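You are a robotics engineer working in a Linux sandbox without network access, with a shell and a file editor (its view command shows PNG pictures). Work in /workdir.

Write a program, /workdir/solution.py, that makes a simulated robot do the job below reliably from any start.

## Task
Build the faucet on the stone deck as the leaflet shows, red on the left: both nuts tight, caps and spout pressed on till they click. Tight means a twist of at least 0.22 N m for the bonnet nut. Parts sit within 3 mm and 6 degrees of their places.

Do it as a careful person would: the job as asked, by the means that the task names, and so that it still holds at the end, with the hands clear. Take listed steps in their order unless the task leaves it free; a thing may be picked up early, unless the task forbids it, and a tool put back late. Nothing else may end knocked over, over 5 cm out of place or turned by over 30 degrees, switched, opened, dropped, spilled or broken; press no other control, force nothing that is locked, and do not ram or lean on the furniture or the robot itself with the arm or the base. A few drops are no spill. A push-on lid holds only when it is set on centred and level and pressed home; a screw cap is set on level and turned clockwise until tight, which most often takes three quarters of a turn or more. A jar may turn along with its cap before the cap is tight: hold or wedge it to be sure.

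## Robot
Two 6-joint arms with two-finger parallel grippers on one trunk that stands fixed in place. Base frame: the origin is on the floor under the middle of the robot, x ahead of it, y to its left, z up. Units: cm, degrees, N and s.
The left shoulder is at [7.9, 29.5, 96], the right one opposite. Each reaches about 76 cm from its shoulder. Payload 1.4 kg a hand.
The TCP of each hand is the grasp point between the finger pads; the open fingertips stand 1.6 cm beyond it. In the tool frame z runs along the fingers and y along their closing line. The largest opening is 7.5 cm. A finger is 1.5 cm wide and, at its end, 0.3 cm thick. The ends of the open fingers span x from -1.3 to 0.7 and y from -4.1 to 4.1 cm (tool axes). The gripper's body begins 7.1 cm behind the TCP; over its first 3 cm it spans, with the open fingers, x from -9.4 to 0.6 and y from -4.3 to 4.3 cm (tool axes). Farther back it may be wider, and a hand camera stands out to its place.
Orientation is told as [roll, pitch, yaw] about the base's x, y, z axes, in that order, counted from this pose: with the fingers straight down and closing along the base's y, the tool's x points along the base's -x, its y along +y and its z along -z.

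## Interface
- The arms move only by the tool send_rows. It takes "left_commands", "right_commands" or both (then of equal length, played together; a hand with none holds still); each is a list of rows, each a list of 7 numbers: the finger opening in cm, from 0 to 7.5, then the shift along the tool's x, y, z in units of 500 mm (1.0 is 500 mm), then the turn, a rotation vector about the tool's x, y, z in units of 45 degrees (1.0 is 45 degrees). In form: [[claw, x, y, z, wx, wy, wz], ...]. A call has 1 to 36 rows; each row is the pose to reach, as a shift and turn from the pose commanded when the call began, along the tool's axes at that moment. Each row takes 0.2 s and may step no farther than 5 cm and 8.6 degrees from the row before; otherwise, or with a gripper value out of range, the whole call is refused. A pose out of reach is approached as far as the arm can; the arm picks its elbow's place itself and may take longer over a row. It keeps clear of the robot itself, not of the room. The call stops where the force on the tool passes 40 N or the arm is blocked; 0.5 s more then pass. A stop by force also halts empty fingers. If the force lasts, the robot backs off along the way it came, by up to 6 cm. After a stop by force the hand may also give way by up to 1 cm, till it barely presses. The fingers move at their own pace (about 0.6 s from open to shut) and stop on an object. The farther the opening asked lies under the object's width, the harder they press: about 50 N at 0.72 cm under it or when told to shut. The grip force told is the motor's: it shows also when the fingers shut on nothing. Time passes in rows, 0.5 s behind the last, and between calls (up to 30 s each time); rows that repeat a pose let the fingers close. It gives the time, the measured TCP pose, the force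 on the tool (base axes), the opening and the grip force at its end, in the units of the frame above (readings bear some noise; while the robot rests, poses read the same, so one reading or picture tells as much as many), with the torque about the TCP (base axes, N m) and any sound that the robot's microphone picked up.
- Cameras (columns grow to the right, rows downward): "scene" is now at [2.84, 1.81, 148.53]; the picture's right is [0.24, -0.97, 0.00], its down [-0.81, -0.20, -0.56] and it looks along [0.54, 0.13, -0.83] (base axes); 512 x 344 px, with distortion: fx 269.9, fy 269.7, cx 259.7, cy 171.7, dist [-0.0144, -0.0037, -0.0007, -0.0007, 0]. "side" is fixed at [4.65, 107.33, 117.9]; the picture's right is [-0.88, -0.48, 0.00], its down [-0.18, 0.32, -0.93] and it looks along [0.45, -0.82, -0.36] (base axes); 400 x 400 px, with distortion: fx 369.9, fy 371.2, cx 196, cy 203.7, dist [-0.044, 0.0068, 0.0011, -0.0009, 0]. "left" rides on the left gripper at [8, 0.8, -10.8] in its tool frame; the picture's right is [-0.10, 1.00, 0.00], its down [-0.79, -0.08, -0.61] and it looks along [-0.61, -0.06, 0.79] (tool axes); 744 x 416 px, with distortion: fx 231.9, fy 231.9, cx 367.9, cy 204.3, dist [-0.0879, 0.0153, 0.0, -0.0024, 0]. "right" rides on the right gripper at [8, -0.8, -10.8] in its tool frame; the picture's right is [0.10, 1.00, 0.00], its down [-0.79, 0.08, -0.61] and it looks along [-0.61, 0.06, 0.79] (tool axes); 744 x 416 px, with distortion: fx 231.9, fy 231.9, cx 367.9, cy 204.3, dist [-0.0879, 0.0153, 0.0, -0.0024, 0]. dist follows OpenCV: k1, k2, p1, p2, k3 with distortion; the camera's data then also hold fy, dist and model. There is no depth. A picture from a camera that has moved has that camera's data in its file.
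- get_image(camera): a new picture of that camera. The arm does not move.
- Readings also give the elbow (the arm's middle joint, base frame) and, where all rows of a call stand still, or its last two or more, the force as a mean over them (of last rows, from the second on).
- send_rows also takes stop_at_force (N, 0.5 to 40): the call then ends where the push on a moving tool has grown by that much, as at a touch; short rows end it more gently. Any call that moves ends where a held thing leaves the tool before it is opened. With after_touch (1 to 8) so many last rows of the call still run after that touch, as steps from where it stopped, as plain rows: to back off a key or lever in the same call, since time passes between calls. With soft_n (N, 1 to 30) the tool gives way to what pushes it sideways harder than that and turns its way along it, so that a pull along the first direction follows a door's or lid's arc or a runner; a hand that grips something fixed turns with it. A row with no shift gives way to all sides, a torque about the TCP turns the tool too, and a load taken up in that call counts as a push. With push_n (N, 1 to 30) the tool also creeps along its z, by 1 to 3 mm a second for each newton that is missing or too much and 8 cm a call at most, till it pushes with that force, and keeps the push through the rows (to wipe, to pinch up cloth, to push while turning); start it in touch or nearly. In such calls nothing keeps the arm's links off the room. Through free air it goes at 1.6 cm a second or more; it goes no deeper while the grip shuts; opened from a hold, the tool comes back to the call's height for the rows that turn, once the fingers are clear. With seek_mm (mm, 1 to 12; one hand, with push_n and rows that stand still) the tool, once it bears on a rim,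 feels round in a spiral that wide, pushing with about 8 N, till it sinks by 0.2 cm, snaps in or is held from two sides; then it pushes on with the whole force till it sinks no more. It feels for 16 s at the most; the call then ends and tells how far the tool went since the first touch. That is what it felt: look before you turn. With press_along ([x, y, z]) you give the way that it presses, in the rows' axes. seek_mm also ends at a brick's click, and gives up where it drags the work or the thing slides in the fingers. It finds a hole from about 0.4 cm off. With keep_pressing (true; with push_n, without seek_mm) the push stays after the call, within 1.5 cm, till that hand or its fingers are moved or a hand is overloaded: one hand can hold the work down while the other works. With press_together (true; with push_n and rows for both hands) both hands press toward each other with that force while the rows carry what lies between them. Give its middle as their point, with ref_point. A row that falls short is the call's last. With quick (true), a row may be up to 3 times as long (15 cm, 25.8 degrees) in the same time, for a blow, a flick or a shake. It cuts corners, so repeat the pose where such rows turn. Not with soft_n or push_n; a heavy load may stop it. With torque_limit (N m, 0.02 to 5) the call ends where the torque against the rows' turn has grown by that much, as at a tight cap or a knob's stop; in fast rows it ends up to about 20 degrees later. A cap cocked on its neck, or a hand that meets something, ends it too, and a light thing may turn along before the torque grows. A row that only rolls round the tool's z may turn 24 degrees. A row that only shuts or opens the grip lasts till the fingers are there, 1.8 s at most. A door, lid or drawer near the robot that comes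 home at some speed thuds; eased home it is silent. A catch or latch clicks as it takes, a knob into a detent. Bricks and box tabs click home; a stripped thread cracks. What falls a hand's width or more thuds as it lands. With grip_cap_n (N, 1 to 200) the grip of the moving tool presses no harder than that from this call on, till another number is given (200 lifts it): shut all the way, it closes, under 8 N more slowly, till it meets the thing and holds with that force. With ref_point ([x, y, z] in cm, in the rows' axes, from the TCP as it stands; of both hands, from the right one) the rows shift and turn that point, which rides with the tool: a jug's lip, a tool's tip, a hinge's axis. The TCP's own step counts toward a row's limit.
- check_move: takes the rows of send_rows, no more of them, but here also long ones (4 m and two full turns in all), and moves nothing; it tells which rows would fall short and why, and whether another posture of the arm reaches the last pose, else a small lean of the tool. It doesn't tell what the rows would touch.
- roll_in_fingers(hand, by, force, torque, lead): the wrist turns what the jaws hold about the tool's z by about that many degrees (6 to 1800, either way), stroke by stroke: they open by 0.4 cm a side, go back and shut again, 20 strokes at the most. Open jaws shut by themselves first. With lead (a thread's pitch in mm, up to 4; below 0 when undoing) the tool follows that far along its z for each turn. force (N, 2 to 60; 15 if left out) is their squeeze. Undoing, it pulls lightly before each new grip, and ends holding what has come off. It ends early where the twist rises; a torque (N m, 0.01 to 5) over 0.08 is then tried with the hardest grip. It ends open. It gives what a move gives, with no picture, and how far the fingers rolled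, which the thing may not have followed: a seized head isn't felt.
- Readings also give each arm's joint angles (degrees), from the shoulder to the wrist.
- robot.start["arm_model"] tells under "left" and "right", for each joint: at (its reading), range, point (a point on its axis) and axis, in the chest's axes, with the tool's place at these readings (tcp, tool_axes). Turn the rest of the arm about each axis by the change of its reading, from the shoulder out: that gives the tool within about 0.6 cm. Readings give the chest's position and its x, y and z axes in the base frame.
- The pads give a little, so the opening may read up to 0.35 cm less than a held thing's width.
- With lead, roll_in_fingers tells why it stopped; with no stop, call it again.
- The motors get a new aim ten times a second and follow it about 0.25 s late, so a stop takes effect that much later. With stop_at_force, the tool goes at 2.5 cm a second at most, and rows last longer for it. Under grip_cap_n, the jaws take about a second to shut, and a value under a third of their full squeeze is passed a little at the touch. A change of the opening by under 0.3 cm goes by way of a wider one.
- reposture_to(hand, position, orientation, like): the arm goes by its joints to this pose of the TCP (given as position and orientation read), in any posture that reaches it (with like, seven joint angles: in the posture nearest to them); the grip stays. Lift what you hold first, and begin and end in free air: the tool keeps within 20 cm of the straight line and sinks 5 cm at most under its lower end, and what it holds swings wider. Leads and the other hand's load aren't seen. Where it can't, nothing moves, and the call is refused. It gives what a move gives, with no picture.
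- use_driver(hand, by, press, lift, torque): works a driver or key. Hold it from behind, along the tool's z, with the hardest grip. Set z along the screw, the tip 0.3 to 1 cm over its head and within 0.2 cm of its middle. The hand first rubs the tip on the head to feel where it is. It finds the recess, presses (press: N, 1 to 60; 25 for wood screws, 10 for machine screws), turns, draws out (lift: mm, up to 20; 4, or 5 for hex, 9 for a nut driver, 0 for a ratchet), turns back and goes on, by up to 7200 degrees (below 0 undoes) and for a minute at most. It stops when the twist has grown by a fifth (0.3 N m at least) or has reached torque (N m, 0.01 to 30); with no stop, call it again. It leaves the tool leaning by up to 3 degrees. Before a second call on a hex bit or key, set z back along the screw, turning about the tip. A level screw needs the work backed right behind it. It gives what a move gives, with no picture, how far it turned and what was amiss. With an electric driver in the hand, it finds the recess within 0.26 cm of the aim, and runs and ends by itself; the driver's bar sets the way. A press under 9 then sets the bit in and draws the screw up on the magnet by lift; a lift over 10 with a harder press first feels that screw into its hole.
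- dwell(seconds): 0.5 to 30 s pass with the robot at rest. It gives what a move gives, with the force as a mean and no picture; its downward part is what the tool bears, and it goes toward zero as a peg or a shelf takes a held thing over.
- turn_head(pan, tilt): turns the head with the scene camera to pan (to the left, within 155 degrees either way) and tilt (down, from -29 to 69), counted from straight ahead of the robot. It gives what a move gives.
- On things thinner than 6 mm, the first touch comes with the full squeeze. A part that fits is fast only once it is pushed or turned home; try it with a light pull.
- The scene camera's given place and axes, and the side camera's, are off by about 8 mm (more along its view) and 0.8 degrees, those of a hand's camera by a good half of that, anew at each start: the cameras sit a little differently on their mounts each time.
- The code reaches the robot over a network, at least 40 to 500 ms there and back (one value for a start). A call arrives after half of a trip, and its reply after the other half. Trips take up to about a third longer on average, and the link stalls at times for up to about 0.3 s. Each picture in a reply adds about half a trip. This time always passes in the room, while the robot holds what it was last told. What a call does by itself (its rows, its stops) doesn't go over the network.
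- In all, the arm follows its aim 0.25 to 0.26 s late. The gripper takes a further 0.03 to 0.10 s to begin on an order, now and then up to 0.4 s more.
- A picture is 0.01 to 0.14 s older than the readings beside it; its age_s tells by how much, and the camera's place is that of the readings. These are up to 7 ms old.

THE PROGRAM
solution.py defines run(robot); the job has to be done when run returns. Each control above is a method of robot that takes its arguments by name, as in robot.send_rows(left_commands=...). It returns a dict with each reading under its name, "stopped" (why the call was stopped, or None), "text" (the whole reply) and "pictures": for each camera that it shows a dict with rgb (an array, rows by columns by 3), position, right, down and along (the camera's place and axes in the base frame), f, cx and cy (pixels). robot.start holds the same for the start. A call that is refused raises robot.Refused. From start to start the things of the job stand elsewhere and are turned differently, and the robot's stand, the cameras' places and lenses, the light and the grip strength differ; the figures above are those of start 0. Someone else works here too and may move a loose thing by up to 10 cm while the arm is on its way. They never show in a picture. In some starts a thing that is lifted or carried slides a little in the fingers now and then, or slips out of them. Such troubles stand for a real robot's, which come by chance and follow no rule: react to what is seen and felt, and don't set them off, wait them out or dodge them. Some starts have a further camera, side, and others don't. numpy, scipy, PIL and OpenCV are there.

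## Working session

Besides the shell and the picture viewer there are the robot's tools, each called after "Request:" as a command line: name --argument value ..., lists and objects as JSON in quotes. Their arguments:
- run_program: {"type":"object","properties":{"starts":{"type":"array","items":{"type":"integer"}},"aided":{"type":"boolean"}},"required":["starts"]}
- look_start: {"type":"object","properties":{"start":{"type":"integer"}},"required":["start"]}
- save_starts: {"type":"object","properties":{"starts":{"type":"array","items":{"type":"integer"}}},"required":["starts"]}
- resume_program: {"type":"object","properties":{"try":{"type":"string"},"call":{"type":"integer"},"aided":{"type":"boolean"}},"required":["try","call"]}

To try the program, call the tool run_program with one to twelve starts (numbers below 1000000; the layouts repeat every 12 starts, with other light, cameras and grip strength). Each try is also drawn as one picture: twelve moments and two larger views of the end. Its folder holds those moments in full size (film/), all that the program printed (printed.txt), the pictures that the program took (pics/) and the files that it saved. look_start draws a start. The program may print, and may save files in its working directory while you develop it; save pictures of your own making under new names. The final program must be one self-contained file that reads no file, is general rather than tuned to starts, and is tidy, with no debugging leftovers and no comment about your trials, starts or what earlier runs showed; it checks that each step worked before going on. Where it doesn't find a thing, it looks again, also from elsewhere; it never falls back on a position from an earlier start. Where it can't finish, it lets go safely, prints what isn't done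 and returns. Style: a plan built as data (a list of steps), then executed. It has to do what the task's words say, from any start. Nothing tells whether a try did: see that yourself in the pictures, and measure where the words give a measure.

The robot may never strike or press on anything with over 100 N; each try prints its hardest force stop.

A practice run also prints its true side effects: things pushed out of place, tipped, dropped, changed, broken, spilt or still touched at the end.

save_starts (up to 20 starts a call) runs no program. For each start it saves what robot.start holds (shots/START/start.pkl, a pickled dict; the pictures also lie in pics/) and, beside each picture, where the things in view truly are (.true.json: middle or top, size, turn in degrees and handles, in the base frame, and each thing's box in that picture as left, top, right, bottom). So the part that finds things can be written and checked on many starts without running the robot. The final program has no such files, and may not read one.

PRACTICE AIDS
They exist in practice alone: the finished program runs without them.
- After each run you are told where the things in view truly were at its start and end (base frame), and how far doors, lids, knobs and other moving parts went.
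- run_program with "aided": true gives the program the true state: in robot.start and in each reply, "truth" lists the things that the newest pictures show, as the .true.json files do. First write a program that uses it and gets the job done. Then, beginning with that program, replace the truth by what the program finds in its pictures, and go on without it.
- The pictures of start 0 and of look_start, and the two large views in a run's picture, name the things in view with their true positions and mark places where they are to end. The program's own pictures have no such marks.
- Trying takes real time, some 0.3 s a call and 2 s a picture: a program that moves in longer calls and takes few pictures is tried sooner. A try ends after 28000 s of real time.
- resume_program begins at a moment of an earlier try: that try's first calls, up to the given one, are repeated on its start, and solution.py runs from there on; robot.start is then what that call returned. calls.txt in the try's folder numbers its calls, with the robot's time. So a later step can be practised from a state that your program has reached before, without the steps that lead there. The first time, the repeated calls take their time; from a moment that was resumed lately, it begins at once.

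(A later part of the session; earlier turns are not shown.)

```bash
cd /workdir; cat src/85_planning.py; cat dev/spy.py
```

```text
# ----------------------------------------------------------------------------------------------
# Planning: which arm takes a part in which way, and how the hand gets there.
# ----------------------------------------------------------------------------------------------

LEANS = (12, 22, 30, 36, 41, 45, 49, 52, 56, 60, 65, 71, 78)
SPIN_STEP = 7.5
SPINS = np.arange(0, 360, SPIN_STEP)
SPUN = np.array([upright(0, spin) for spin in SPINS])


@dataclass
class Hold:
    """An arm with its grip, spun about the part's axis. The open hand comes from above, or head on."""
    side: str
    grip: Grip
    spin: float
    head_on: bool = False

    def hand(self, part, back=0.0):
        pose = part @ upright(0, self.spin) @ self.grip.pose
        return shifted(pose, back * self.way(pose))

    def way(self, hand):
        return -hand[:3, 2] if self.head_on else Z

    def clear(self, thing):
        """How far back along that way the fingers are clear of the thing."""
        return 1 + (thing.kind.radius + 1 if self.head_on else thing.kind.height - self.grip.tip)


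def clearances(obstacles, poses, balls):
    """For each pose of the hand and each of its balls: the room to the obstacles, and the height over the bench."""
    poses = np.array(poses)
    points = balls[:, :3] @ poses[:, :3, :3].transpose(0, 2, 1) + poses[:, None, :3, 3]
    return obstacles.distance(points) - balls[:, 3], points[..., 2] - balls[:, 3] - BENCH_Z


class Site:
    """A pose of a part, and what it costs to hold it there and up to rise over it: by side, grip and spin.
    The costs begin as the arms' strain; the want of room is added for those that are examined."""

    def __init__(self, scene, thing, pose, taking, rise=1.5):
        self.pose, self.taking = pose, taking
        self.grips = [replace(grip, lean=lean) for grip in thing.kind.grips for lean in LEANS]
        hands = pose @ SPUN @ np.array([grip.pose for grip in self.grips])[:, None]
        self.costs = np.array([np.maximum(strain(side, hands), strain(side, frame(Z * rise) @ hands)) for side in SIDES])
        for i, grip in enumerate(self.grips):
            self.costs[:, i] += taking * grip.cost + 0.3 * (grip.lean / 35) ** 2
            if taking and grip.spins:
                self.costs[:, i, ~np.isin(SPINS, grip.spins)] = np.inf
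        self.others = scene.solids([thing], lambda other, foot: other.kind.large or norm(foot - pose[:3, 3]) < 35)
        self.own = thing.shape.moved(pose) if taking else Shape()
        self.floor = scene.floor(pose[:3, 3], slab=False) - BENCH_Z
        self.examined = {}

    def examine(self, index):
        """The hold at this index, with its cost made final."""
        if index not in self.examined:
            side, grip = SIDES[index[0]], self.grips[index[1]]
            holds = [Hold(side, grip, SPINS[index[2]], head_on) for head_on in (False, True)]
            costs = [self.crowding(holds[0], self.others, grip.width, (grip.width + grip.opening) / 2, grip.opening)]
            if self.taking and np.isfinite(costs[0]):
                costs = [costs[0] + self.crowding(holds[0], self.own, grip.opening),
                         costs[0] + self.crowding(holds[1], self.own + self.others, grip.opening) + 0.3]
            self.costs[index] += min(costs)
            self.examined[index] = holds[np.argmin(costs)]
        return self.examined[index]

    def crowding(self, hold, obstacles, *gaps):
        balls, poses = hand_balls(hold.side, *gaps), np.array([hold.hand(self.pose, back) for back in (0, 1, 2.2, 3.6, 5.2, 7)])
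        room, height = clearances(obstacles, poses, balls)
        room, tips = room.min(0), balls[:, 2] > -1.5
        rest = min(room[~tips].min(), height[0, ~tips].min() - self.floor)
        if room[tips].min() < 0.03 or rest < 0.1 or not in_range(solve(hold.side, poses)[0], 3).all():
            return np.inf
        return 6 * max(0.8 - room[tips].min(), 0) ** 2 + 2 * max(1.3 - rest, 0) ** 2


def cheapest(totals, needs, bound):
    """The cheapest entry of a table of costs whose first axes are side and grip, examining only what it must.
    totals gives a part of the table, needs the sites and indices that an entry rests on."""
    table = totals(...)
    while table.min() < bound:
        entry = np.unravel_index(table.argmin(), table.shape)
        fresh = [(site, index) for site, index in needs(*entry) if index not in site.examined]
        if not fresh:
            return table.min(), entry, [site.examine(index) for site, index in needs(*entry)]
        fresh[0][0].examine(fresh[0][1])
        table[entry[:2]] = totals(entry[:2])
    return np.inf, None, [None, None]


def best_carry(source, target, misfit, bound=40):
    """The cheapest holds at the two sites with one arm and grip. misfit is the cost by the change of spin."""
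    turned = misfit[(np.arange(len(SPINS)) - np.arange(len(SPINS))[:, None]) % len(SPINS)]
    cost, _, holds = cheapest(lambda where: source.costs[where][..., None] + 1.3 * target.costs[where][..., None, :] + turned,
                              lambda side, grip, i, j: [(source, (side, grip, i)), (target, (side, grip, j))], min(bound, 40))
    return cost, *holds


def misfits(kind):
    """What it costs to set a part on its post turned by each spin. The spout can be swivelled afterwards."""
    if not kind.period:
        return np.zeros(len(SPINS))
    off = abs(wrap(SPINS, kind.period))
    return np.where(off < 1, 0, 5 + off / 40 if kind is SPOUT else np.inf)


def free_spots(scene, thing):
    """Open places on the slab and on or between the trays, where a part can be put down: the roomiest first."""
    spots = grid(*WORK_AREA, 1.5).reshape(-1, 3)
    corners = [apply(scene.pose(other), (*((SLAB_HALF if other is scene.deck else TRAY_HALF) - 3) * signs, 0))[:2]
               for other in scene.known([scene.deck, *scene.trays]) for signs in itertools.product((-1, 1), repeat=2)]
    spots = spots[(np.c_[spots[:, :2], np.ones(len(spots))] @ ConvexHull(corners).equations.T).max(1) < 0]
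    spots[:, 2] = scene.floor(spots)
    around = scene.floor(spots[:, None] + (thing.kind.radius + 1) * SPUN[::6, :3, 0])
    spots = spots[(around == spots[:, 2:]).all(1)]
    room, chosen = scene.room(spots, scene.solids([thing])) - thing.kind.radius, []
    while room.max(initial=0) > 1.5:
        chosen.append(spots[room.argmax()])
        room[norm(spots - chosen[-1]) < 7] = 0
    return chosen


@dataclass
class Leg:
    """One carry of a part: to its seat, or else to a spot on the bench."""
    cost: float
    take: Hold
    put: Hold
    spot: np.ndarray = None


def plan_leg(scene, thing, seat, rise):
    """The next carry on the part's way to its seat. It is put down in between if that makes both carries easier."""
    pose, fits = scene.pose(thing), misfits(thing.kind)
    source, target = Site(scene, thing, pose, True), Site(scene, thing, seat, False, rise)
    best = Leg(*best_carry(source, target, fits))
    for spot in free_spots(scene, thing) if best.cost > 9 and thing.kind.stands else ():
        cost, take, put = best_carry(source, Site(scene, thing, frame(spot), False), np.zeros(len(SPINS)), best.cost - 5)
        if take:
            onward = Site(scene, thing, upright(spot, put.spin - take.spin), True)
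            cost += 3 + best_carry(onward, target, fits, best.cost - cost - 3)[0]
            if cost < best.cost:
                best = Leg(cost, take, put, spot)
    return replace(best, put=replace(best.put, head_on=best.take.head_on)) if best.take else None


def plan_stroke(scene, thing, wanted):
    """A hold on a part that sits on its post, and how much of the wanted turn can be made from it."""
    pose = scene.pose(thing)
    source, swept = Site(scene, thing, pose, True), Site(scene, thing, pose, False)
    steps = np.arange(round(min(abs(wanted), 120) / SPIN_STEP) + 1)
    passed = (np.arange(len(SPINS))[:, None] + int(np.sign(wanted)) * steps) % len(SPINS)
    shortfall = 5 * steps[-1] / (steps + 1e-3) + 2 * (steps < steps[-1])
    _, entry, holds = cheapest(
        lambda where: np.maximum(source.costs[where][..., None], np.maximum.accumulate(swept.costs[where][..., passed], -1)) + shortfall,
        lambda side, grip, i, k: [(source, (side, grip, i))] + [(swept, (side, grip, j)) for j in passed[i, k:0:-1]], 40)
    if entry and (entry[-1] < steps[-1] or abs(wanted) > 120):
        wanted = math.copysign(entry[-1] * SPIN_STEP, wanted)
    return holds[0], wanted


def plan_way(obstacles, side, start, goal, balls):
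    """Straight stretches from start to goal that keep clear: as few and as low as will do. None if there are none."""
    def room(poses):
        return np.minimum(*clearances(obstacles, poses, balls)).min(1)

    ends, best = room([start, goal]), (-0.8, None)
    for by_home, rise in itertools.product((False, True), (None, 0, 3, 6, 10, 15, 21)):
        stops, level = [start, goal], max(start[2, 3], goal[2, 3]) + (rise or 0)
        if rise is not None:
            stops[1:1] = [within_reach(side, shifted(end, Z * (level - end[2, 3]))) if level > end[2, 3] + 0.5 else None for end in stops]
        if by_home:
            stops.insert(len(stops) // 2, polar(side, heading(outward(side, (start + goal)[:3, 3] / 2)), 40, level, 25))
        stops = [stop for stop in stops if stop is not None]
        poses = np.array([pose for a, b in zip(stops, stops[1:]) for pose in line(a, b)])
        q, spare = solve(side, poses)
        if spare.min() > 0.3 and in_range(q, 2).all():
            wanted = [end - 0.2 + 0.3 * norm((poses[:, :3, 3] - pose[:3, 3])[:, :2]) for end, pose in zip(ends, (start, goal))]
            spare_room = (room(poses) - np.minimum(3.0, np.minimum(*wanted))).min()
            if spare_room > 0:
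                return stops[1:]
            best = max(best, (spare_room, stops[1:]), key=lambda option: option[0])
    return best[1]


import pickle, time, os, io, traceback
np.set_printoptions(precision=2, suppress=True, linewidth=250)
TRUE_NAME = {'deck': 'faucet deck', 'tall base': 'tall handle base', 'gasket': 'spout gasket', 'low base': 'low spout base', 'spout': 'gooseneck spout'}
RESUME = None
ONLY = None
_print = print
def print(*a):
    with open("trace.txt", "a") as f: _print(*a, file=f)


class Spy:
    def __init__(self, robot):
        self._r, self.start, self.Refused, self.calls, self.truth, self.time, self.log, self.looks = robot, robot.start, robot.Refused, 0, None, 0, [], []
    def __getattr__(self, name):
        if name.startswith("__"): raise AttributeError(name)
        f = getattr(self._r, name)
        def call(**kw):
            self.calls += 1
            r = f(**kw); self.time = r.get("time", self.time)
            if name == "get_image": self.truth, self.pic = r.get("truth"), r["pictures"][kw["camera"]]
            else:
                self.last = r
                ex = [l for l in r["text"].split("\n") if l and not l.startswith(("left", "right", "chest", "head", "time", "stops so"))]
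                if ex: print(f"    [{self.calls}]", " | ".join(ex)[:260])
            return r
        return call


def true_of(w, thing):
    sc = w.scene; c = apply(sc.pose(thing), (-4.05 if thing.kind is SPOUT else 0, 0, thing.kind.height / 2))
    ts = [t for t in w.robot.truth or [] if t["name"] == TRUE_NAME.get(thing.kind.name, thing.kind.name)]
    return (min(ts, key=lambda t: norm(np.array(t["centre"]) - c)) if ts else None), c


def gauge(w):
    t, c = true_of(w, w.scene.deck)
    if t: w.true_deck = upright((*t["centre"][:2], 74), t["yaw"] + 90)
    return w.true_deck @ inverse(w.scene.pose(w.scene.deck)) if hasattr(w, "true_deck") else np.eye(4)


def tell(w, thing):
    t, c = true_of(w, thing)
    if not t: return "(no truth)"
    G = gauge(w); e = apply(G, c) - t["centre"]; s = f"err {e} tilt {t['tilt']}/{angle_between(w.scene.pose(thing)[:3, 2], Z):.0f}"
    if thing.kind.period: s += f" yawerr {wrap(heading((G @ w.scene.pose(thing))[:3, 0]) - t['yaw'] - 90, thing.kind.period):.0f}"
    if thing.holder is not None and hasattr(w, "true_deck"):
        s += f" deckpos {apply(inverse(w.true_deck), t['centre'])[:2]} foot {t['foot_top_z'][0] - 74 - SLAB_TOP:.1f}"
        if thing.kind.period: s += f" yaw {wrap(t['yaw'] + 90 - heading(w.true_deck[:3, 0]), thing.kind.period):.0f}"
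    return s


def patch(cls, name):
    def deco(f):
        old = getattr(cls, name)
        setattr(cls, name, lambda self, *a, **k: f(old, self, *a, **k))
    return deco

SCORES = []
@patch(Scene, "match")
def _(old, self, shot, thing, *a, **k):
    r = old(self, shot, thing, *a, **k); SCORES.append((thing, r[0].score / thing.kind.plain, r[0].share)); return r


class Keeper(pickle.Pickler):
    def persistent_id(self, obj):
        if isinstance(obj, Spy): return "robot"
        if isinstance(obj, (type, Kind)) and getattr(obj, "__module__", "") == Kind.__module__ or isinstance(obj, Kind):
            for k, v in globals().items():
                if v is obj: return k

def dumps(obj):
    f = io.BytesIO(); Keeper(f).dump(obj); return f.getvalue()

def loads(data, robot=None):
    u = pickle.Unpickler(io.BytesIO(data)); u.persistent_load = lambda k: robot if k == "robot" else globals()[k]; return u.load()


@patch(Worker, "look")
def _(old, self, arm, *things):
    SCORES.clear(); shot = Shot(arm.look(), arm, arm.q, arm.gap)
    os.makedirs("looks", exist_ok=True)
    pic = dict(self.robot.pic); pic["rgb"] = cv2.imencode(".png", pic["rgb"][..., ::-1])[1]
    open(f"looks/{self.robot.calls:04d}.pkl", "wb").write(dumps(dict(pic=pic, worker=self, side=arm.side, things=things, truth=self.robot.truth)))
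    arm.look = lambda: shot.view
    try: shot, seen = old(self, arm, *things)
    finally: del arm.look
    if things:
        main = things[-1]; sc = lambda t: "/".join(f"{s:.2f}" for th, s, sh in SCORES if th is t)
        print(f"    look[{self.robot.calls}]", " ".join(f"{''.join(x[0] for x in t.kind.name.split())}:{'-' if seen.get(t) is None else 'FT'[int(seen[t])]}{sc(t)}" for t in things), tell(self, main) if main in seen else "")
    return shot, seen

def hold_text(h, T):
    H = h.hand(T); return f"{h.side} lean {h.grip.lean} tip {h.grip.tip} off {wrap(hand_yaw(H) - heading(outward(h.side, T[:3, 3]))):.0f} spare {solve(h.side, H)[1]:.1f}{' head-on' * h.head_on}"

@patch(Worker, "approach")
def _(old, self, thing, hold):
    print(f"  approach {thing.kind.name} at {self.scene.foot(thing)}", hold_text(hold, self.scene.pose(thing))); return old(self, thing, hold)

@patch(Worker, "creep")
def _(old, self, arm, miss, way, backs):
    n = self.robot.calls; old(self, arm, miss, way, backs); print(f"    crept in {self.robot.calls - n}, miss", miss() + way * backs[-1])

@patch(Worker, "shut")
def _(old, self, arm, thing):
    try: old(self, arm, thing)
    finally: print(f"    shut gap {arm.gap} force {self.robot.last[arm.side + '_gripper_force']}")

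@patch(Worker, "set_down")
def _(old, self, arm, hold, spot):
    print(f"  set_down at {spot}", hold_text(hold, frame(spot))); return old(self, arm, hold, spot)

@patch(Fitter, "insert")
def _(old, self, arm, hold, post):
    print(f"  insert", hold_text(hold, self.on_axis(post, SEATS[self.held(arm).kind].height))); return old(self, arm, hold, post)

@patch(Fitter, "swing")
def _(old, self, arm, pose, angle, **o):
    r = old(self, arm, pose, angle, **o)
    if o: print(f"    swung to {wrap(hand_yaw(arm.hand().pose) - hand_yaw(self.holds[arm].hand(pose))):.0f} of {angle:.0f} F {arm.force} T {arm.torque} gap {arm.gap}")
    return r

@patch(Arm, "press")
def _(old, self, force, rows, *a, **o):
    r = old(self, force, rows, *a, **o); w = self.robot.worker; th = w.held(self)
    print(f"    press[{self.robot.calls}] {force} {o or ''} F {self.force} gap {self.gap}", "foot", apply(inverse(w.scene.pose(w.scene.deck)), w.scene.foot(th)) - Z * SLAB_TOP if th else "")
    return r

@patch(Arm, "play")
def _(old, self, aims, **o):
    lost = self.aim_lost; r = old(self, aims, **o)
    self.robot.log.append(dict(call=self.robot.calls, side=self.side, aim=aims[-1], lost=lost, read=self.read, F=self.force, T=self.torque, gap=self.gap, o=o, n=len(aims), stopped=r["stopped"], t=r["time"]))
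    return r

@patch(Worker, "survey")
def _(old, self, things):
    try: old(self, things)
    finally:
        sc = self.scene; print("  surveyed, missing:", [t.kind.name for t in sc.things if not sc.known([t])])
        if self.robot.truth and sc.known([sc.deck]):
            G = gauge(self); print("  off:", [(t.kind.name, round(norm(apply(G, c) - tr["centre"]), 1)) for t in sc.known(sc.parts) for tr, c in [true_of(self, t)] if tr and norm(apply(G, c) - tr["centre"]) > 0.7])


def checkpoint(fitter, index):
    open(f"state_{index}.pkl", "wb").write(dumps((fitter, fitter.robot.calls))); pickle.dump(fitter.robot.log, open("moves.pkl", "wb"))


def run(robot):
    spy = Spy(robot); first = 0; start = int(os.getcwd().split("start")[-1])
    if RESUME:
        fitter, spy.calls = loads(open(f"/workdir/runs/{RESUME[0]}/state_{RESUME[1]}.pkl", "rb").read(), spy); first = RESUME[1]
    else: fitter = Fitter(spy)
    spy.worker = fitter; failed = []
    try:
        for index, step in enumerate(PLAN):
            if index < first or ONLY and not ONLY(start, index, step): continue
            checkpoint(fitter, index); print(f"STEP {index} {describe(step)} call {spy.calls} t {spy.time} cpu {time.process_time():.0f}")
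            if step[1:] in [PLAN[i][1:] for i in failed]: continue
            try: ok = carry_out(fitter, step)
            except Exception: print(traceback.format_exc()); ok = False
            if not ok:
                failed.append(index); print("FAILED", index)
                if len(failed) > 3 or index == 0 or any(fitter.held(a) for a in fitter.arms.values()): break
                fitter.recover()
        carry_out(fitter, ("stand_clear",))
    except Exception: print(traceback.format_exc()); failed.append("crash")
    checkpoint(fitter, "end"); print("END", failed, f"calls {spy.calls} t {spy.time} cpu {time.process_time():.0f}"); _print("END", failed, f"calls {spy.calls} t {spy.time} cpu {time.process_time():.0f}")
```

```bash
cd /workdir; awk '/^STEP 21 /,/^STEP 33 /' runs/014_start0/trace.txt | cut -c1-200 | grep -v "crept in" | head -130
```

```text
STEP 21 fit red index cap hot call 400 t 691.2 cpu 72
  approach red index cap at [38.85 69.01 74.37] left lean 36 tip 0.35 off 34 spare 11.4
    look[404] d:-0.09 t:T1.25 t:-0.00 lb:T1.16 ric:T1.11 err [-0.12  0.1   0.1 ] tilt 0/0
    look[406] ric:T1.11 err [-0.17  0.07  0.15] tilt 0/0
    shut gap 2.05 force 49.6
    look[413] ric:T1.02 err [-0.33  0.21  0.28] tilt 1/2 deckpos [-18.4   39.69] foot -2.8
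  insert left lean 36 tip 0.35 off -3 spare 11.0
    look[416] d:T0.95/0.96 rc:-1.42 ric:T0.88/0.87 err [ 0.09 -0.03 -0.04] tilt 1/1 deckpos [-1.58 10.47] foot 11.1
    look[418] d:T0.93/0.93 rc:-1.17 ric:T0.91/0.91 err [ 0.05  0.   -0.04] tilt 1/2 deckpos [-1.98 10.27] foot 8.9
    look[425] d:T0.94/0.94 rc:-1.02 ric:T0.89/0.89 err [0.01 0.05 0.02] tilt 1/1 deckpos [-0.68 10.19] foot 8.6
    [428] heard: snap
    press[428] 5  F [-3.2 -0.7  7.2] gap 2.05 foot [-0.82 10.12  6.85]
    press[429] 28  F [-15.   -1.1  35.8] gap 2.05 foot [-1.08 10.03  5.55]
    [430] heard: pop
    [432] heard: snap
    look[433] d:T0.94/0.95 ric:T1.13 err [-0.1  -0.01  0.13] tilt 0/0 deckpos [-0.88 10.19] foot 7.0
STEP 22 press_home red index cap hot call 433 t 735.0 cpu 75
  approach red index cap at [55.57 39.34 87.57] left lean 36 tip 0.35 off 3 spare 11.0
    look[435] d:T0.98 t:T1.44 t:-0.00 ric:T1.24 err [-0.1  -0.01  0.1 ] tilt 0/0 deckpos [-0.88 10.19] foot 7.0
    look[437] ric:T1.21 err [-0.09 -0.01  0.09] tilt 0/0 deckpos [-0.88 10.19] foot 7.0
    shut gap 2.05 force 49.8
    press[444] 5  F [-4.8 -1.7  7.9] gap 2.05 foot [-0.96 10.11  6.91]
    press[445] 28  F [-12.8  -0.9  34.1] gap 2.05 foot [-1.2  10.01  5.65]
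    [446] heard: pop
    look[449] d:T0.92/0.92 ric:T1.18 err [-0.1  -0.03  0.04] tilt 0/0 deckpos [-0.88 10.19] foot 7.2
press_home red index cap hot: the red index cap does not go home
  approach red index cap at [55.58 39.31 87.68] left lean 41 tip 0.35 off 3 spare 13.0
    look[451] d:T0.97 t:T1.42 t:-0.00 ric:T1.13 err [-0.09 -0.03  0.04] tilt 0/0 deckpos [-0.88 10.19] foot 7.2
    look[453] ric:T1.19 err [-0.08 -0.02  0.02] tilt 0/0 deckpos [-0.88 10.19] foot 7.2
    shut gap 2.05 force 50.2
    [459] heard: snap
    press[459] 5  F [-10.2  -0.7   5. ] gap 2.05 foot [-0.9  10.07  6.98]
    [460] stopped in row 10 (left hand): the force on the tool passed its limit at 45 N (the readings are from after the stop); the commanded pose is now the measured one
    press[460] 28  F [-3.5 -0.3 10.9] gap 2.05 foot [-0.83 10.09  6.83]
    look[464] d:T0.96 ric:T1.21 err [-0.1  -0.02  0.01] tilt 0/0 deckpos [-0.88 10.19] foot 7.0
press_home red index cap hot: the red index cap does not go home
  approach red index cap at [55.57 39.33 87.56] left lean 36 tip 0.35 off 3 spare 10.9
    look[466] d:T1.00 t:T1.44 t:-0.00 ric:T1.19 err [-0.09 -0.01  0.02] tilt 0/0 deckpos [-0.88 10.19] foot 7.0
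    look[468] ric:T1.14 err [-0.08 -0.01  0.02] tilt 0/0 deckpos [-0.88 10.19] foot 7.0
    shut gap 2.05 force 49.9
    press[474] 5  F [-7.3 -1.5  5.7] gap 2.05 foot [-0.98 10.22  6.98]
    press[475] 28  F [-15.   -2.5  33.6] gap 2.05 foot [-1.16 10.    5.71]
    look[479] d:T0.93/0.93 ric:T1.20 err [-0.11 -0.01  0.01] tilt 0/0 deckpos [-0.88 10.19] foot 7.0
press_home red index cap hot: the red index cap does not go home
  approach red index cap at [55.56 39.34 87.55] left lean 36 tip 0.35 off 2 spare 11.0
    look[481] d:T0.99 t:T1.45 t:-0.00 ric:T1.17 err [-0.1  -0.01  0.01] tilt 0/0 deckpos [-0.88 10.19] foot 7.0
    look[483] ric:T1.15 err [-0.09 -0.    0.  ] tilt 0/0 deckpos [-0.88 10.19] foot 7.0
    shut gap 2.05 force 50.0
    press[489] 5  F [-5.6 -0.5  6. ] gap 2.05 foot [-0.96 10.16  7.01]
    press[490] 28  F [-14.8  -1.9  34.8] gap 2.05 foot [-1.17  9.97  5.73]
    look[494] d:T0.94/0.93 ric:T1.20 err [-0.11 -0.    0.03] tilt 0/0 deckpos [-0.88 10.19] foot 7.0
press_home red index cap hot: the red index cap does not go home
  approach red index cap at [55.56 39.35 87.57] left lean 36 tip 0.35 off 2 spare 11.0
    look[496] d:T0.99 t:T1.47 t:-0.00 ric:T1.14 err [-0.1   0.    0.02] tilt 0/0 deckpos [-0.88 10.19] foot 7.0
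    look[498] ric:T1.19 err [-0.09  0.01  0.01] tilt 0/0 deckpos [-0.88 10.19] foot 7.0
    shut gap 2.05 force 49.6
    press[504] 5  F [0.8 0.1 6.8] gap 2.05 foot [-0.94 10.11  7.03]
    press[505] 28  F [-15.6  -2.   34.6] gap 2.05 foot [-1.19 10.02  5.71]
    look[509] d:T0.91/0.92 ric:T1.24 err [-0.11 -0.01  0.02] tilt 0/0 deckpos [-0.88 10.19] foot 7.0
press_home red index cap hot: the red index cap does not go home
FAILED 22
STEP 23 fit blue index cap cold call 509 t 829.0 cpu 81
  approach blue index cap at [ 38.8  -14.29  74.48] left lean 36 tip 0.35 off -22 spare 8.6
    look[513] d:-0.00 t:-0.00 t:T1.24 lr:T0.98 wrc:T0.73/0.78 bic:T1.05 err [ 0.18 -0.26  0.12] tilt 0/1
    look[515] bic:T0.96 err [ 0.19 -0.25  0.12] tilt 0/1
    shut gap 2.05 force 50.5
    look[523] bic:T0.94/0.95 err [-0.05 -0.33  0.35] tilt 1/2 deckpos [-18.55 -43.13] foot -2.2
  insert left lean 36 tip 0.35 off -2 spare 11.1
    look[526] d:T0.93/0.95 bc:-1.34 bic:T0.99 err [0.16 0.01 0.  ] tilt 0/1 deckpos [ -1.92 -10.24] foot 11.4
    look[528] d:T0.92/0.92 bc:-1.26 bic:T0.98 err [ 0.11  0.01 -0.01] tilt 1/1 deckpos [ -1.92 -10.24] foot 9.5
    look[533] d:T0.90/0.89 bc:-0.00 bic:T0.93/0.93 err [ 0.17 -0.08  0.01] tilt 1/1 deckpos [ -1.32 -10.12] foot 8.2
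    [535] heard: snap
    press[535] 5  F [ 0.8 -0.5  9.9] gap 2.05 foot [ -0.82 -10.12   6.84]
    press[536] 28  F [-14.5   5.9  35.2] gap 2.05 foot [ -1.08 -10.27   5.6 ]
    [537] heard: pop | stopped in row 1 (left hand): the force on the tool passed its limit at 40 N (the readings are from after the stop); the commanded pose is now the measured one
    [538] heard: snap
    look[540] d:T0.89/0.90 bic:T0.96 err [-0.2   0.11  0.16] tilt 0/0 deckpos [ -0.92 -10.22] foot 7.0
STEP 24 press_home blue index cap cold call 540 t 870.4 cpu 84
  approach blue index cap at [55.6  19.06 87.59] left lean 41 tip 0.35 off -2 spare 12.9
    look[542] d:T0.71/0.71 t:-0.00 t:T1.06 bic:T1.04 err [-0.18  0.1   0.16] tilt 0/0 deckpos [ -0.92 -10.22] foot 7.0
    look[544] bic:T1.00 err [-0.17  0.09  0.14] tilt 0/1 deckpos [ -0.92 -10.22] foot 7.0
    shut gap 2.01 force 50.0
    press[551] 5  F [-4.3  0.   5.4] gap 2.01 foot [ -1.03 -10.03   7.07]
    [552] stopped in row 10 (left hand): the force on the tool passed its limit at 44 N (the readings are from after the stop); the commanded pose is now the measured one
    press[552] 28  F [ 0.2 -0.3  9.8] gap 2.01 foot [ -1.   -10.24   6.89]
    look[556] d:T0.83/0.81 bic:T0.94 err [-0.2   0.1   0.14] tilt 0/1 deckpos [ -0.92 -10.22] foot 7.0
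press_home blue index cap cold: the blue index cap does not go home
  approach blue index cap at [55.59 19.04 87.57] left lean 36 tip 0.35 off 5 spare 10.8
    look[558] d:T0.91/0.91 t:-0.00 t:T1.05 bic:T1.06 err [-0.18  0.08  0.16] tilt 0/1 deckpos [ -0.92 -10.22] foot 7.0
    look[560] bic:T0.97 err [-0.17  0.08  0.14] tilt 0/1 deckpos [ -0.92 -10.22] foot 7.0
    shut gap 2.05 force 50.0
    press[567] 5  F [-6.9  1.5  3.6] gap 2.05 foot [ -1.07 -10.04   7.  ]
    press[568] 28  F [-14.4   4.6  34.8] gap 2.05 foot [ -1.36 -10.18   5.68]
    look[572] d:T0.96 bic:T0.91 err [-0.19  0.11  0.18] tilt 0/0 deckpos [ -0.92 -10.22] foot 7.0
press_home blue index cap cold: the blue index cap does not go home
  approach blue index cap at [55.6  19.06 87.61] left lean 41 tip 0.35 off 4 spare 12.9
    look[574] d:T0.93/0.93 t:-0.00 t:T1.08 bic:T1.05 err [-0.18  0.1   0.17] tilt 0/0 deckpos [ -0.92 -10.22] foot 7.0
    look[576] bic:T0.92 err [-0.17  0.1   0.16] tilt 0/0 deckpos [ -0.92 -10.22] foot 7.0
    shut gap 2.05 force 50.3
    press[582] 5  F [-6.2  1.7  5.3] gap 2.05 foot [ -1.08 -10.2    7.08]
    [583] stopped in row 10 (left hand): the force on the tool passed its limit at 44 N (the readings are from after the stop); the commanded pose is now the measured one
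    press[583] 28  F [-1.1  0.  10.6] gap 2.05 foot [ -1.03 -10.23   6.89]
    look[587] d:T0.92/0.92 bic:T0.92 err [-0.11  0.09  0.15] tilt 0/1 deckpos [ -1.02 -10.22] foot 7.0
press_home blue index cap cold: the blue index cap does not go home
  approach blue index cap at [55.59 19.04 87.58] left lean 36 tip 0.35 off 3 spare 10.8
    look[589] d:T0.95 t:-0.00 t:T1.07 bic:T1.07 err [-0.08  0.09  0.16] tilt 0/1 deckpos [ -1.02 -10.22] foot 7.0
    look[591] bic:T0.93 err [-0.08  0.09  0.16] tilt 0/0 deckpos [ -1.02 -10.22] foot 7.0
    shut gap 2.05 force 50.2
    press[597] 5  F [-6.6  1.3  3.2] gap 2.05 foot [ -1.08 -10.19   7.07]
    press[598] 28  F [-15.4   3.6  35. ] gap 2.05 foot [ -1.39 -10.21   5.71]
    [599] heard: pop
    [601] heard: snap
    look[602] d:T0.93/0.94 bic:T0.94 err [-0.1   0.02  0.17] tilt 0/0 deckpos [ -1.02 -10.12] foot 7.0
press_home blue index cap cold: the blue index cap does not go home
  approach blue index cap at [55.59 19.07 87.6 ] left lean 41 tip 0.35 off -4 spare 12.9
    look[604] d:T0.74/0.74 t:-0.00 t:T1.05 bic:T1.04 err [-0.09  0.01  0.17] tilt 0/0 deckpos [ -1.02 -10.12] foot 7.0
    look[606] bic:T0.99 err [-0.08  0.01  0.15] tilt 0/0 deckpos [ -1.02 -10.12] foot 7.0
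    shut gap 2.01 force 49.7
    press[612] 5  F [-3.4  0.8  4.4] gap 2.01 foot [ -1.15 -10.24   7.07]
    [613] stopped in row 10 (left hand): the force on the tool passed its limit at 44 N (the readings are from after the stop); the commanded pose is now the measured one
    press[613] 28  F [0.6 0.5 9. ] gap 2.01 foot [ -1.07 -10.23   6.92]
    look[617] d:T0.85/0.86 bic:T0.95 err [-0.11 -0.01  0.12] tilt 0/1 deckpos [ -1.02 -10.12] foot 7.0
press_home blue index cap cold: the blue index cap does not go home
FAILED 24
STEP 25 fit gasket shank call 617 t 967.0 cpu 91
  approach gasket at [58.37 65.32 75.23] left lean 49 tip -0.45 off 3 spare 6.0
    look[621] d:-0.00 t:T1.28 t:-0.00 eh:T1.13 lb:T0.78/0.79 g:T1.12 err [-0.16 -0.06  0.06] tilt 0/0
    look[623] g:T1.03 err [-0.15 -0.04  0.04] tilt 0/0
    shut gap 5.51 force 12.1
    look[633] g:T1.12 err [-0.29  0.09  0.22] tilt 1/2 deckpos [ 1.87 36.24] foot -2.3
```

```bash
cd /workdir; awk '/^STEP 28 /,/^END/' runs/014_start0/trace.txt | cut -c1-170 | grep -v "crept in" | head -120
```

```text
STEP 28 fit lift rod guide call 680 t 1054.7 cpu 96
  approach lift rod at [ 46.28 -11.05  74.6 ] left lean 41 tip 4.5 off -1 spare 8.7
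    look[684] d:-0.00 t:-0.00 t:T1.22 wrc:T0.77/0.82 lr:T1.07 err [ 0.27 -0.14  0.33] tilt 0/1
    look[686] lr:T1.05 err [ 0.25 -0.13  0.35] tilt 0/1
    shut gap 0.46 force 50.4
    look[693] lr:T0.65/0.66 err [0.33 0.07 0.4 ] tilt 1/2 deckpos [-11.  -40.2] foot -2.5
  insert left lean 41 tip 4.5 off 1 spare 10.3
    look[697] d:-0.77 lr:F0.58/0.59 err [0.04 0.05 0.07] tilt 2/2 deckpos [3.3  0.16] foot 6.2
    look[699] d:-0.95 lr:F0.59/0.59 err [-0.04  0.01 -0.1 ] tilt 1/2 deckpos [3.4  0.16] foot 4.6
    look[704] d:-0.89 lr:F0.50/0.53 err [-0.02 -0.14 -0.06] tilt 1/2 deckpos [3.9  0.07] foot 3.3
    press[706] 4  F [-3.9  1.4  7.1] gap 0.46 foot [ 3.83 -0.05  2.63]
    look[710] d:-0.60 lr:F0.48 err [0.1  0.03 1.36] tilt 0/0 deckpos [ 3.7  -0.04] foot -0.0
STEP 29 press_home lift rod guide call 710 t 1095.8 cpu 97
  approach lift rod at [60.39 29.24 81.8 ] left lean 41 tip 4.5 off 3 spare 9.9
    look[712] d:-0.68 t:-0.00 t:-0.79 lr:F0.45 err [0.1  0.03 1.36] tilt 0/0 deckpos [ 3.7  -0.04] foot -0.0
    look[714] lr:F0.54 err [0.1  0.03 1.36] tilt 0/0 deckpos [ 3.7  -0.04] foot -0.0
    shut gap 0.49 force 50.3
    press[720] 4  F [-5.2 -0.1  4.9] gap 0.49 foot [3.98 0.06 1.3 ]
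    press[721] 28  F [-16.3   1.3  31.4] gap 0.49 foot [ 4.86 -0.06  0.04]
    look[725] d:-0.56 lr:F0.50 err [0.2  0.03 0.55] tilt 2/0 deckpos [ 3.6  -0.04] foot -0.0
press_home lift rod guide: the lift rod does not go home
  approach lift rod at [60.39 29.24 81.09] left lean 41 tip 4.5 off 4 spare 10.1
    look[727] d:-0.60 t:-0.00 t:-0.00 lr:F0.54 err [0.2  0.03 0.55] tilt 2/0 deckpos [ 3.6  -0.04] foot -0.0
    look[729] lr:F0.60 err [0.2  0.03 0.55] tilt 2/0 deckpos [ 3.6  -0.04] foot -0.0
    shut gap 0.46 force 49.9
    press[738] 4  F [-3.4  0.1  6. ] gap 0.46 foot [ 3.8  -0.02  0.4 ]
    press[739] 28  F [-18.8   1.4  31.9] gap 0.46 foot [ 4.93 -0.04 -0.83]
    look[743] d:-0.54 lr:F0.58 err [-0.    0.03  0.2 ] tilt 0/0 deckpos [ 3.8  -0.03] foot -0.0
STEP 30 fit white rod cap guide call 743 t 1137.9 cpu 99
  approach white rod cap at [ 50.69 -20.71  73.96] left lean 52 tip 0.75 off -1 spare 2.7
    look[747] d:-0.00 t:T0.36/0.80 t:T1.40 wrc:T0.89/0.89 err [ 0.33 -0.11  0.09] tilt 0/0
    look[749] wrc:T0.64/0.66 err [ 0.31 -0.1   0.1 ] tilt 0/0
    shut gap 1.62 force 49.7
    look[757] wrc:F0.59/0.61 err [0.31 0.07 0.33] tilt 1/1 deckpos [ -6.23 -50.02] foot -2.9
  insert left lean 52 tip 0.75 off 1 spare 13.3
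    look[760] d:-0.00 lr:F0.57 wrc:T0.56/0.72 err [-0.15  0.09  0.95] tilt 1/11 deckpos [ 3.7  -0.14] foot 13.6
    look[762] d:-0.65 lr:T0.64 wrc:T0.70/0.65 err [-0.35  0.14  0.95] tilt 11/2 deckpos [ 3.6  -0.24] foot 10.0
    look[767] d:-0.64 lr:F0.54 wrc:T0.62/0.71 err [-0.45  0.15  0.94] tilt 12/2 deckpos [ 4.3  -0.02] foot 8.5
    press[769] 4  F [ 0.9 -0.3  4.1] gap 1.62 foot [ 4.21 -0.05  8.5 ]
    press[770] 28  F [7.2 0.5 8.1] gap 1.62 foot [ 4.06 -0.55  6.3 ]
    [771] heard: thud
    look[774] d:-0.61 wrc:F0.30 err [-9.16  4.87 15.14] tilt 180/1 deckpos [13.18 -4.67] foot -6.6
STEP 31 press_home white rod cap guide call 774 t 1180.8 cpu 101
  approach white rod cap at [60.54 29.26 88.98] left lean 49 tip 0.75 off 2 spare 11.6
    look[776] d:-0.00 t:-0.00 t:-0.00 wrc:F0.26 err [-9.16  4.87 15.14] tilt 180/1 deckpos [13.18 -4.67] foot -6.6
    look[778] wrc:F0.21 err [-9.16  4.87 15.14] tilt 180/1 deckpos [13.18 -4.67] foot -6.6
    shut gap 0.0 force 35.8
press_home white rod cap guide: the fingers missed the white rod cap
  approach white rod cap at [60.54 29.26 88.98] left lean 49 tip 0.75 off 2 spare 11.6
    look[788] d:-0.00 t:-0.00 t:-0.00 wrc:F0.38 err [-9.16  4.87 15.14] tilt 180/1 deckpos [13.18 -4.67] foot -6.6
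    look[790] wrc:F0.17 err [-9.16  4.87 15.14] tilt 180/1 deckpos [13.18 -4.67] foot -6.6
    shut gap 0.0 force 38.4
press_home white rod cap guide: the fingers missed the white rod cap
  approach white rod cap at [60.54 29.26 88.98] left lean 49 tip 0.75 off 2 spare 11.6
    look[802] d:-0.00 t:-0.00 t:-0.00 wrc:F0.33 err [-9.16  4.87 15.14] tilt 180/1 deckpos [13.18 -4.67] foot -6.6
    look[804] wrc:F0.20 err [-9.16  4.87 15.14] tilt 180/1 deckpos [13.18 -4.67] foot -6.6
    shut gap 0.0 force 38.6
press_home white rod cap guide: the fingers missed the white rod cap
  approach white rod cap at [60.54 29.26 88.98] left lean 49 tip 0.75 off 2 spare 11.6
    look[813] d:-0.00 t:-0.00 t:-0.00 wrc:F0.35 err [-9.16  4.87 15.14] tilt 180/1 deckpos [13.18 -4.67] foot -6.6
    look[815] wrc:F0.21 err [-9.16  4.87 15.14] tilt 180/1 deckpos [13.18 -4.67] foot -6.6
    shut gap 0.0 force 38.5
press_home white rod cap guide: the fingers missed the white rod cap
  approach white rod cap at [60.54 29.26 88.98] left lean 49 tip 0.75 off 2 spare 11.6
    look[824] d:-0.00 t:-0.00 t:-0.00 wrc:F0.29 err [-9.16  4.87 15.14] tilt 180/1 deckpos [13.18 -4.67] foot -6.6
    look[826] wrc:F0.18 err [-9.16  4.87 15.14] tilt 180/1 deckpos [13.18 -4.67] foot -6.6
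    shut gap 0.0 force 38.3
press_home white rod cap guide: the fingers missed the white rod cap
FAILED 31
STEP 32 fit spout shank call 833 t 1247.5 cpu 105
  approach spout at [ 62.2  -10.09  74.26] left lean 71 tip 10.6 off 37 spare 3.2
    look[835] d:-0.00 t:-0.00 t:-0.00 eh:-0.00 s:-0.81 err [ 0.51 -0.03 -0.  ] tilt 0/0 yawerr 0
    look[837] s:F0.57/0.56 err [ 0.51 -0.03 -0.  ] tilt 0/0 yawerr 0
    shut gap 2.15 force 49.6
    look[844] s:F0.46/0.46 err [ 0.52 -0.03  0.46] tilt 1/1 yawerr 0 deckpos [  0.48 -39.2 ] foot -3.2 yaw 1
  insert left lean 71 tip 10.6 off 1 spare 24.6
    look[848] d:-0.00 s:F0.45/0.47 err [0.38 0.05 0.06] tilt 3/2 yawerr 0 deckpos [-6.3  -0.21] foot 8.4 yaw 0
    look[850] d:-0.00 s:F0.46/0.47 err [0.27 0.11 0.05] tilt 2/2 yawerr 0 deckpos [-6.2   0.09] foot 6.4 yaw 0
    look[854] d:-0.00 s:F0.45/0.51 err [ 0.3  -0.02  0.  ] tilt 2/2 yawerr 0 deckpos [-5.2   0.11] foot 6.1 yaw 0
    press[856] 8  F [-14.3   0.7   3.9] gap 2.15 foot [-0.37 -0.16  2.72]
    [857] heard: snap | stopped in row 10 (left hand): the force on the tool passed its limit at 43 N (the readings are from after the stop); the commanded pose is now th
    press[857] 28  F [-22.8   1.7  10.4] gap 2.15 foot [ 1.6  -0.16  2.84]
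    look[861] d:-0.00 s:T0.76 err [-0.02  0.07 -0.27] tilt 0/0 yawerr 1 deckpos [-5.1   0.01] foot 2.7 yaw -1
STEP 33 square spout shank call 861 t 1285.9 cpu 108
STEP 34 press_home spout shank call 861 t 1285.9 cpu 108
STEP 35 square spout shank call 861 t 1285.9 cpu 108
END [22, 24, 31] calls 863 t 1290.9 cpu 108
```

```bash
cd /workdir; for s in 2 5 6 9 10; do echo "=== $s"; grep -v "^ " runs/014_start$s/trace.txt | grep -v "^STEP" | cut -c1-170 | uniq -c; done
```

```text
=== 2
      1 press_home tall base cold: the tall base does not go home
      1 fit cross handle hot: the cross handle slipped out of the fingers
      4 fit cross handle hot: the fingers missed the cross handle
      1 FAILED 15
      5 press_home red index cap hot: the red index cap does not go home
      1 FAILED 22
      5 press_home blue index cap cold: the blue index cap does not go home
      1 FAILED 24
      5 press_home white rod cap guide: the fingers missed the white rod cap
      1 FAILED 31
      1 END [15, 22, 24, 31] calls 859 t 1281.9 cpu 114
=== 5
      1 fit tall base hot: row 1 steps farther than a row can; nothing moved
      2 fit tall base hot: the tall base has moved
      2 fit tall base hot: row 1 steps farther than a row can; nothing moved
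      1 FAILED 11
      1 fit tall base cold: row 1 steps farther than a row can; nothing moved
      1 fit tall base cold: stopped in row 2 (left hand): the force on the tool passed its limit at 40 N (the readings are from after the stop); the commanded pose is now the mea
      1 fit tall base cold: stopped in row 1 (left hand): the force on the tool passed its limit at 40 N (the readings are from after the stop); the commanded pose is now the mea
      1 fit tall base cold: stopped in row 2 (left hand): the force on the tool passed its limit at 71 N (the readings are from after the stop); the commanded pose is now the mea
      1 fit tall base cold: stopped in row 1 (left hand): the force on the tool passed its limit at 80 N (the readings are from after the stop); the commanded pose is now the mea
      1 FAILED 13
      1 fit cross handle hot: stopped in row 1 (left hand): the force on the tool passed its limit at 79 N (the readings are from after the stop); the commanded pose is now the m
      1 fit cross handle hot: stopped in row 1 (left hand): the force on the tool passed its limit at 87 N (the readings are from after the stop); the commanded pose is now the m
      2 fit cross handle hot: stopped in row 1 (left hand): the force on the tool passed its limit at 80 N (the readings are from after the stop); the commanded pose is now the m
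      1 fit cross handle hot: stopped in row 1 (left hand): the force on the tool passed its limit at 79 N (the readings are from after the stop); the commanded pose is now the m
      1 FAILED 15
      5 fit cross handle cold: stopped in row 1 (left hand): the force on the tool passed its limit at 79 N (the readings are from after the stop); the commanded pose is now the 
      1 FAILED 18
      5 stand_clear: stopped in row 1 (left hand): the force on the tool passed its limit at 79 N (the readings are from after the stop); the commanded pose is now the measured o
      1 END [11, 13, 15, 18] calls 321 t 842.5 cpu 69
=== 6
      5 press_home red index cap hot: the red index cap does not go home
      1 FAILED 22
      5 press_home blue index cap cold: the blue index cap does not go home
      1 FAILED 24
      5 press_home white rod cap guide: the white rod cap does not go home
      1 FAILED 31
      5 press_home spout shank: the spout does not go home
      1 FAILED 34
      1 END [22, 24, 31, 34] calls 943 t 1427.6 cpu 134
=== 9
      1 fit bonnet nut cold: the bonnet nut slipped out of the fingers
      1 fit cross handle cold: stopped in row 2 (right hand): the force on the tool passed its limit at 95 N (the readings are from after the stop); the commanded pose is now the
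      2 fit cross handle cold: stopped in row 3 (right hand): the arm was blocked; the commanded pose is now the measured one
      1 fit cross handle cold: stopped in row 14 (right hand): the force on the tool passed its limit at 55 N (the readings are from after the stop); the commanded pose is now th
      1 fit cross handle cold: stopped in row 9 (right hand): the force on the tool passed its limit at 42 N (the readings are from after the stop); the commanded pose is now the
      1 FAILED 18
      1 END [18] calls 419 t 826.6 cpu 70
=== 10
      1 fit blue cartridge cold: stopped in row 5 (right hand): the force on the tool passed its limit at 47 N (the readings are from after the stop) (hand on the robot's body); 
      1 fit blue cartridge cold: the fingers missed the blue cartridge
      3 fit blue cartridge cold: row 1 steps farther than a row can; nothing moved
      1 FAILED 3
      5 fit bonnet nut cold: the left hand has no clear way
      1 FAILED 8
      5 press_home tall base cold: the tall base does not go home
      1 FAILED 14
      1 press_home cross handle hot: the cross handle does not go home
      5 press_home blue index cap cold: the fingers missed the blue index cap
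      1 FAILED 24
      1 END [3, 8, 14, 24] calls 555 t 826.9 cpu 99
```

```bash
cd /workdir; awk '/^STEP 11 /,/^STEP 13 /' runs/014_start5/trace.txt | cut -c1-190 | grep -v "crept in" | head -50
```

```text
STEP 11 fit tall base hot call 256 t 494.2 cpu 57
  approach tall base at [ 40.48 -28.24  74.19] left lean 52 tip 1.35 off -14 spare 2.1
    look[260] d:F0.17/0.16 t:F0.20/0.32 t:-0.00 lr:-0.00 tb:F0.11/0.28 err [-0.39 -0.03  0.21] tilt 0/0
    look[262] tb:T1.10 err [-0.36 -0.06  0.23] tilt 0/1
fit tall base hot: row 1 steps farther than a row can; nothing moved
  approach tall base at [ 40.5  -28.26  74.21] left lean 52 tip 1.35 off 15 spare 1.9
    look[267] d:F0.02/0.12 t:F0.10/0.10 t:-0.00 lr:-0.00 tb:T1.03 err [-0.41 -0.08  0.31] tilt 0/1
    look[269] tb:T0.01/0.69 err [-0.95  1.81  0.26] tilt 0/1
fit tall base hot: the tall base has moved
  approach tall base at [ 39.97 -26.43  74.24] left lean 52 tip 1.35 off 16 spare 4.3
    look[273] d:F0.04/0.12 t:-0.00 t:-0.00 lr:-0.00 tb:T0.21/0.87 err [-0.61 -0.09  0.3 ] tilt 0/2
fit tall base hot: the tall base has moved
  approach tall base at [ 40.33 -28.24  74.28] left lean 52 tip 1.35 off 11 spare 2.3
    look[277] d:F0.04/0.11 t:-0.00 t:-0.00 lr:-0.00 tb:F0.15/0.18 err [-0.61 -0.09  0.3 ] tilt 0/2
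    look[279] tb:T1.04 err [-0.71  0.06  0.31] tilt 0/1
fit tall base hot: row 1 steps farther than a row can; nothing moved
  approach tall base at [ 40.2  -28.11  74.29] left lean 52 tip 1.35 off 13 spare 2.4
    look[284] d:F0.13/0.14 t:-0.00 t:-0.00 lr:-0.17 tb:F0.19/0.25 err [-0.71  0.06  0.31] tilt 0/1
    look[286] tb:T1.08 err [-0.69  0.09  0.27] tilt 0/1
fit tall base hot: row 1 steps farther than a row can; nothing moved
FAILED 11
STEP 12 press_home tall base hot call 289 t 523.9 cpu 62
STEP 13 fit tall base cold call 289 t 523.9 cpu 62
```

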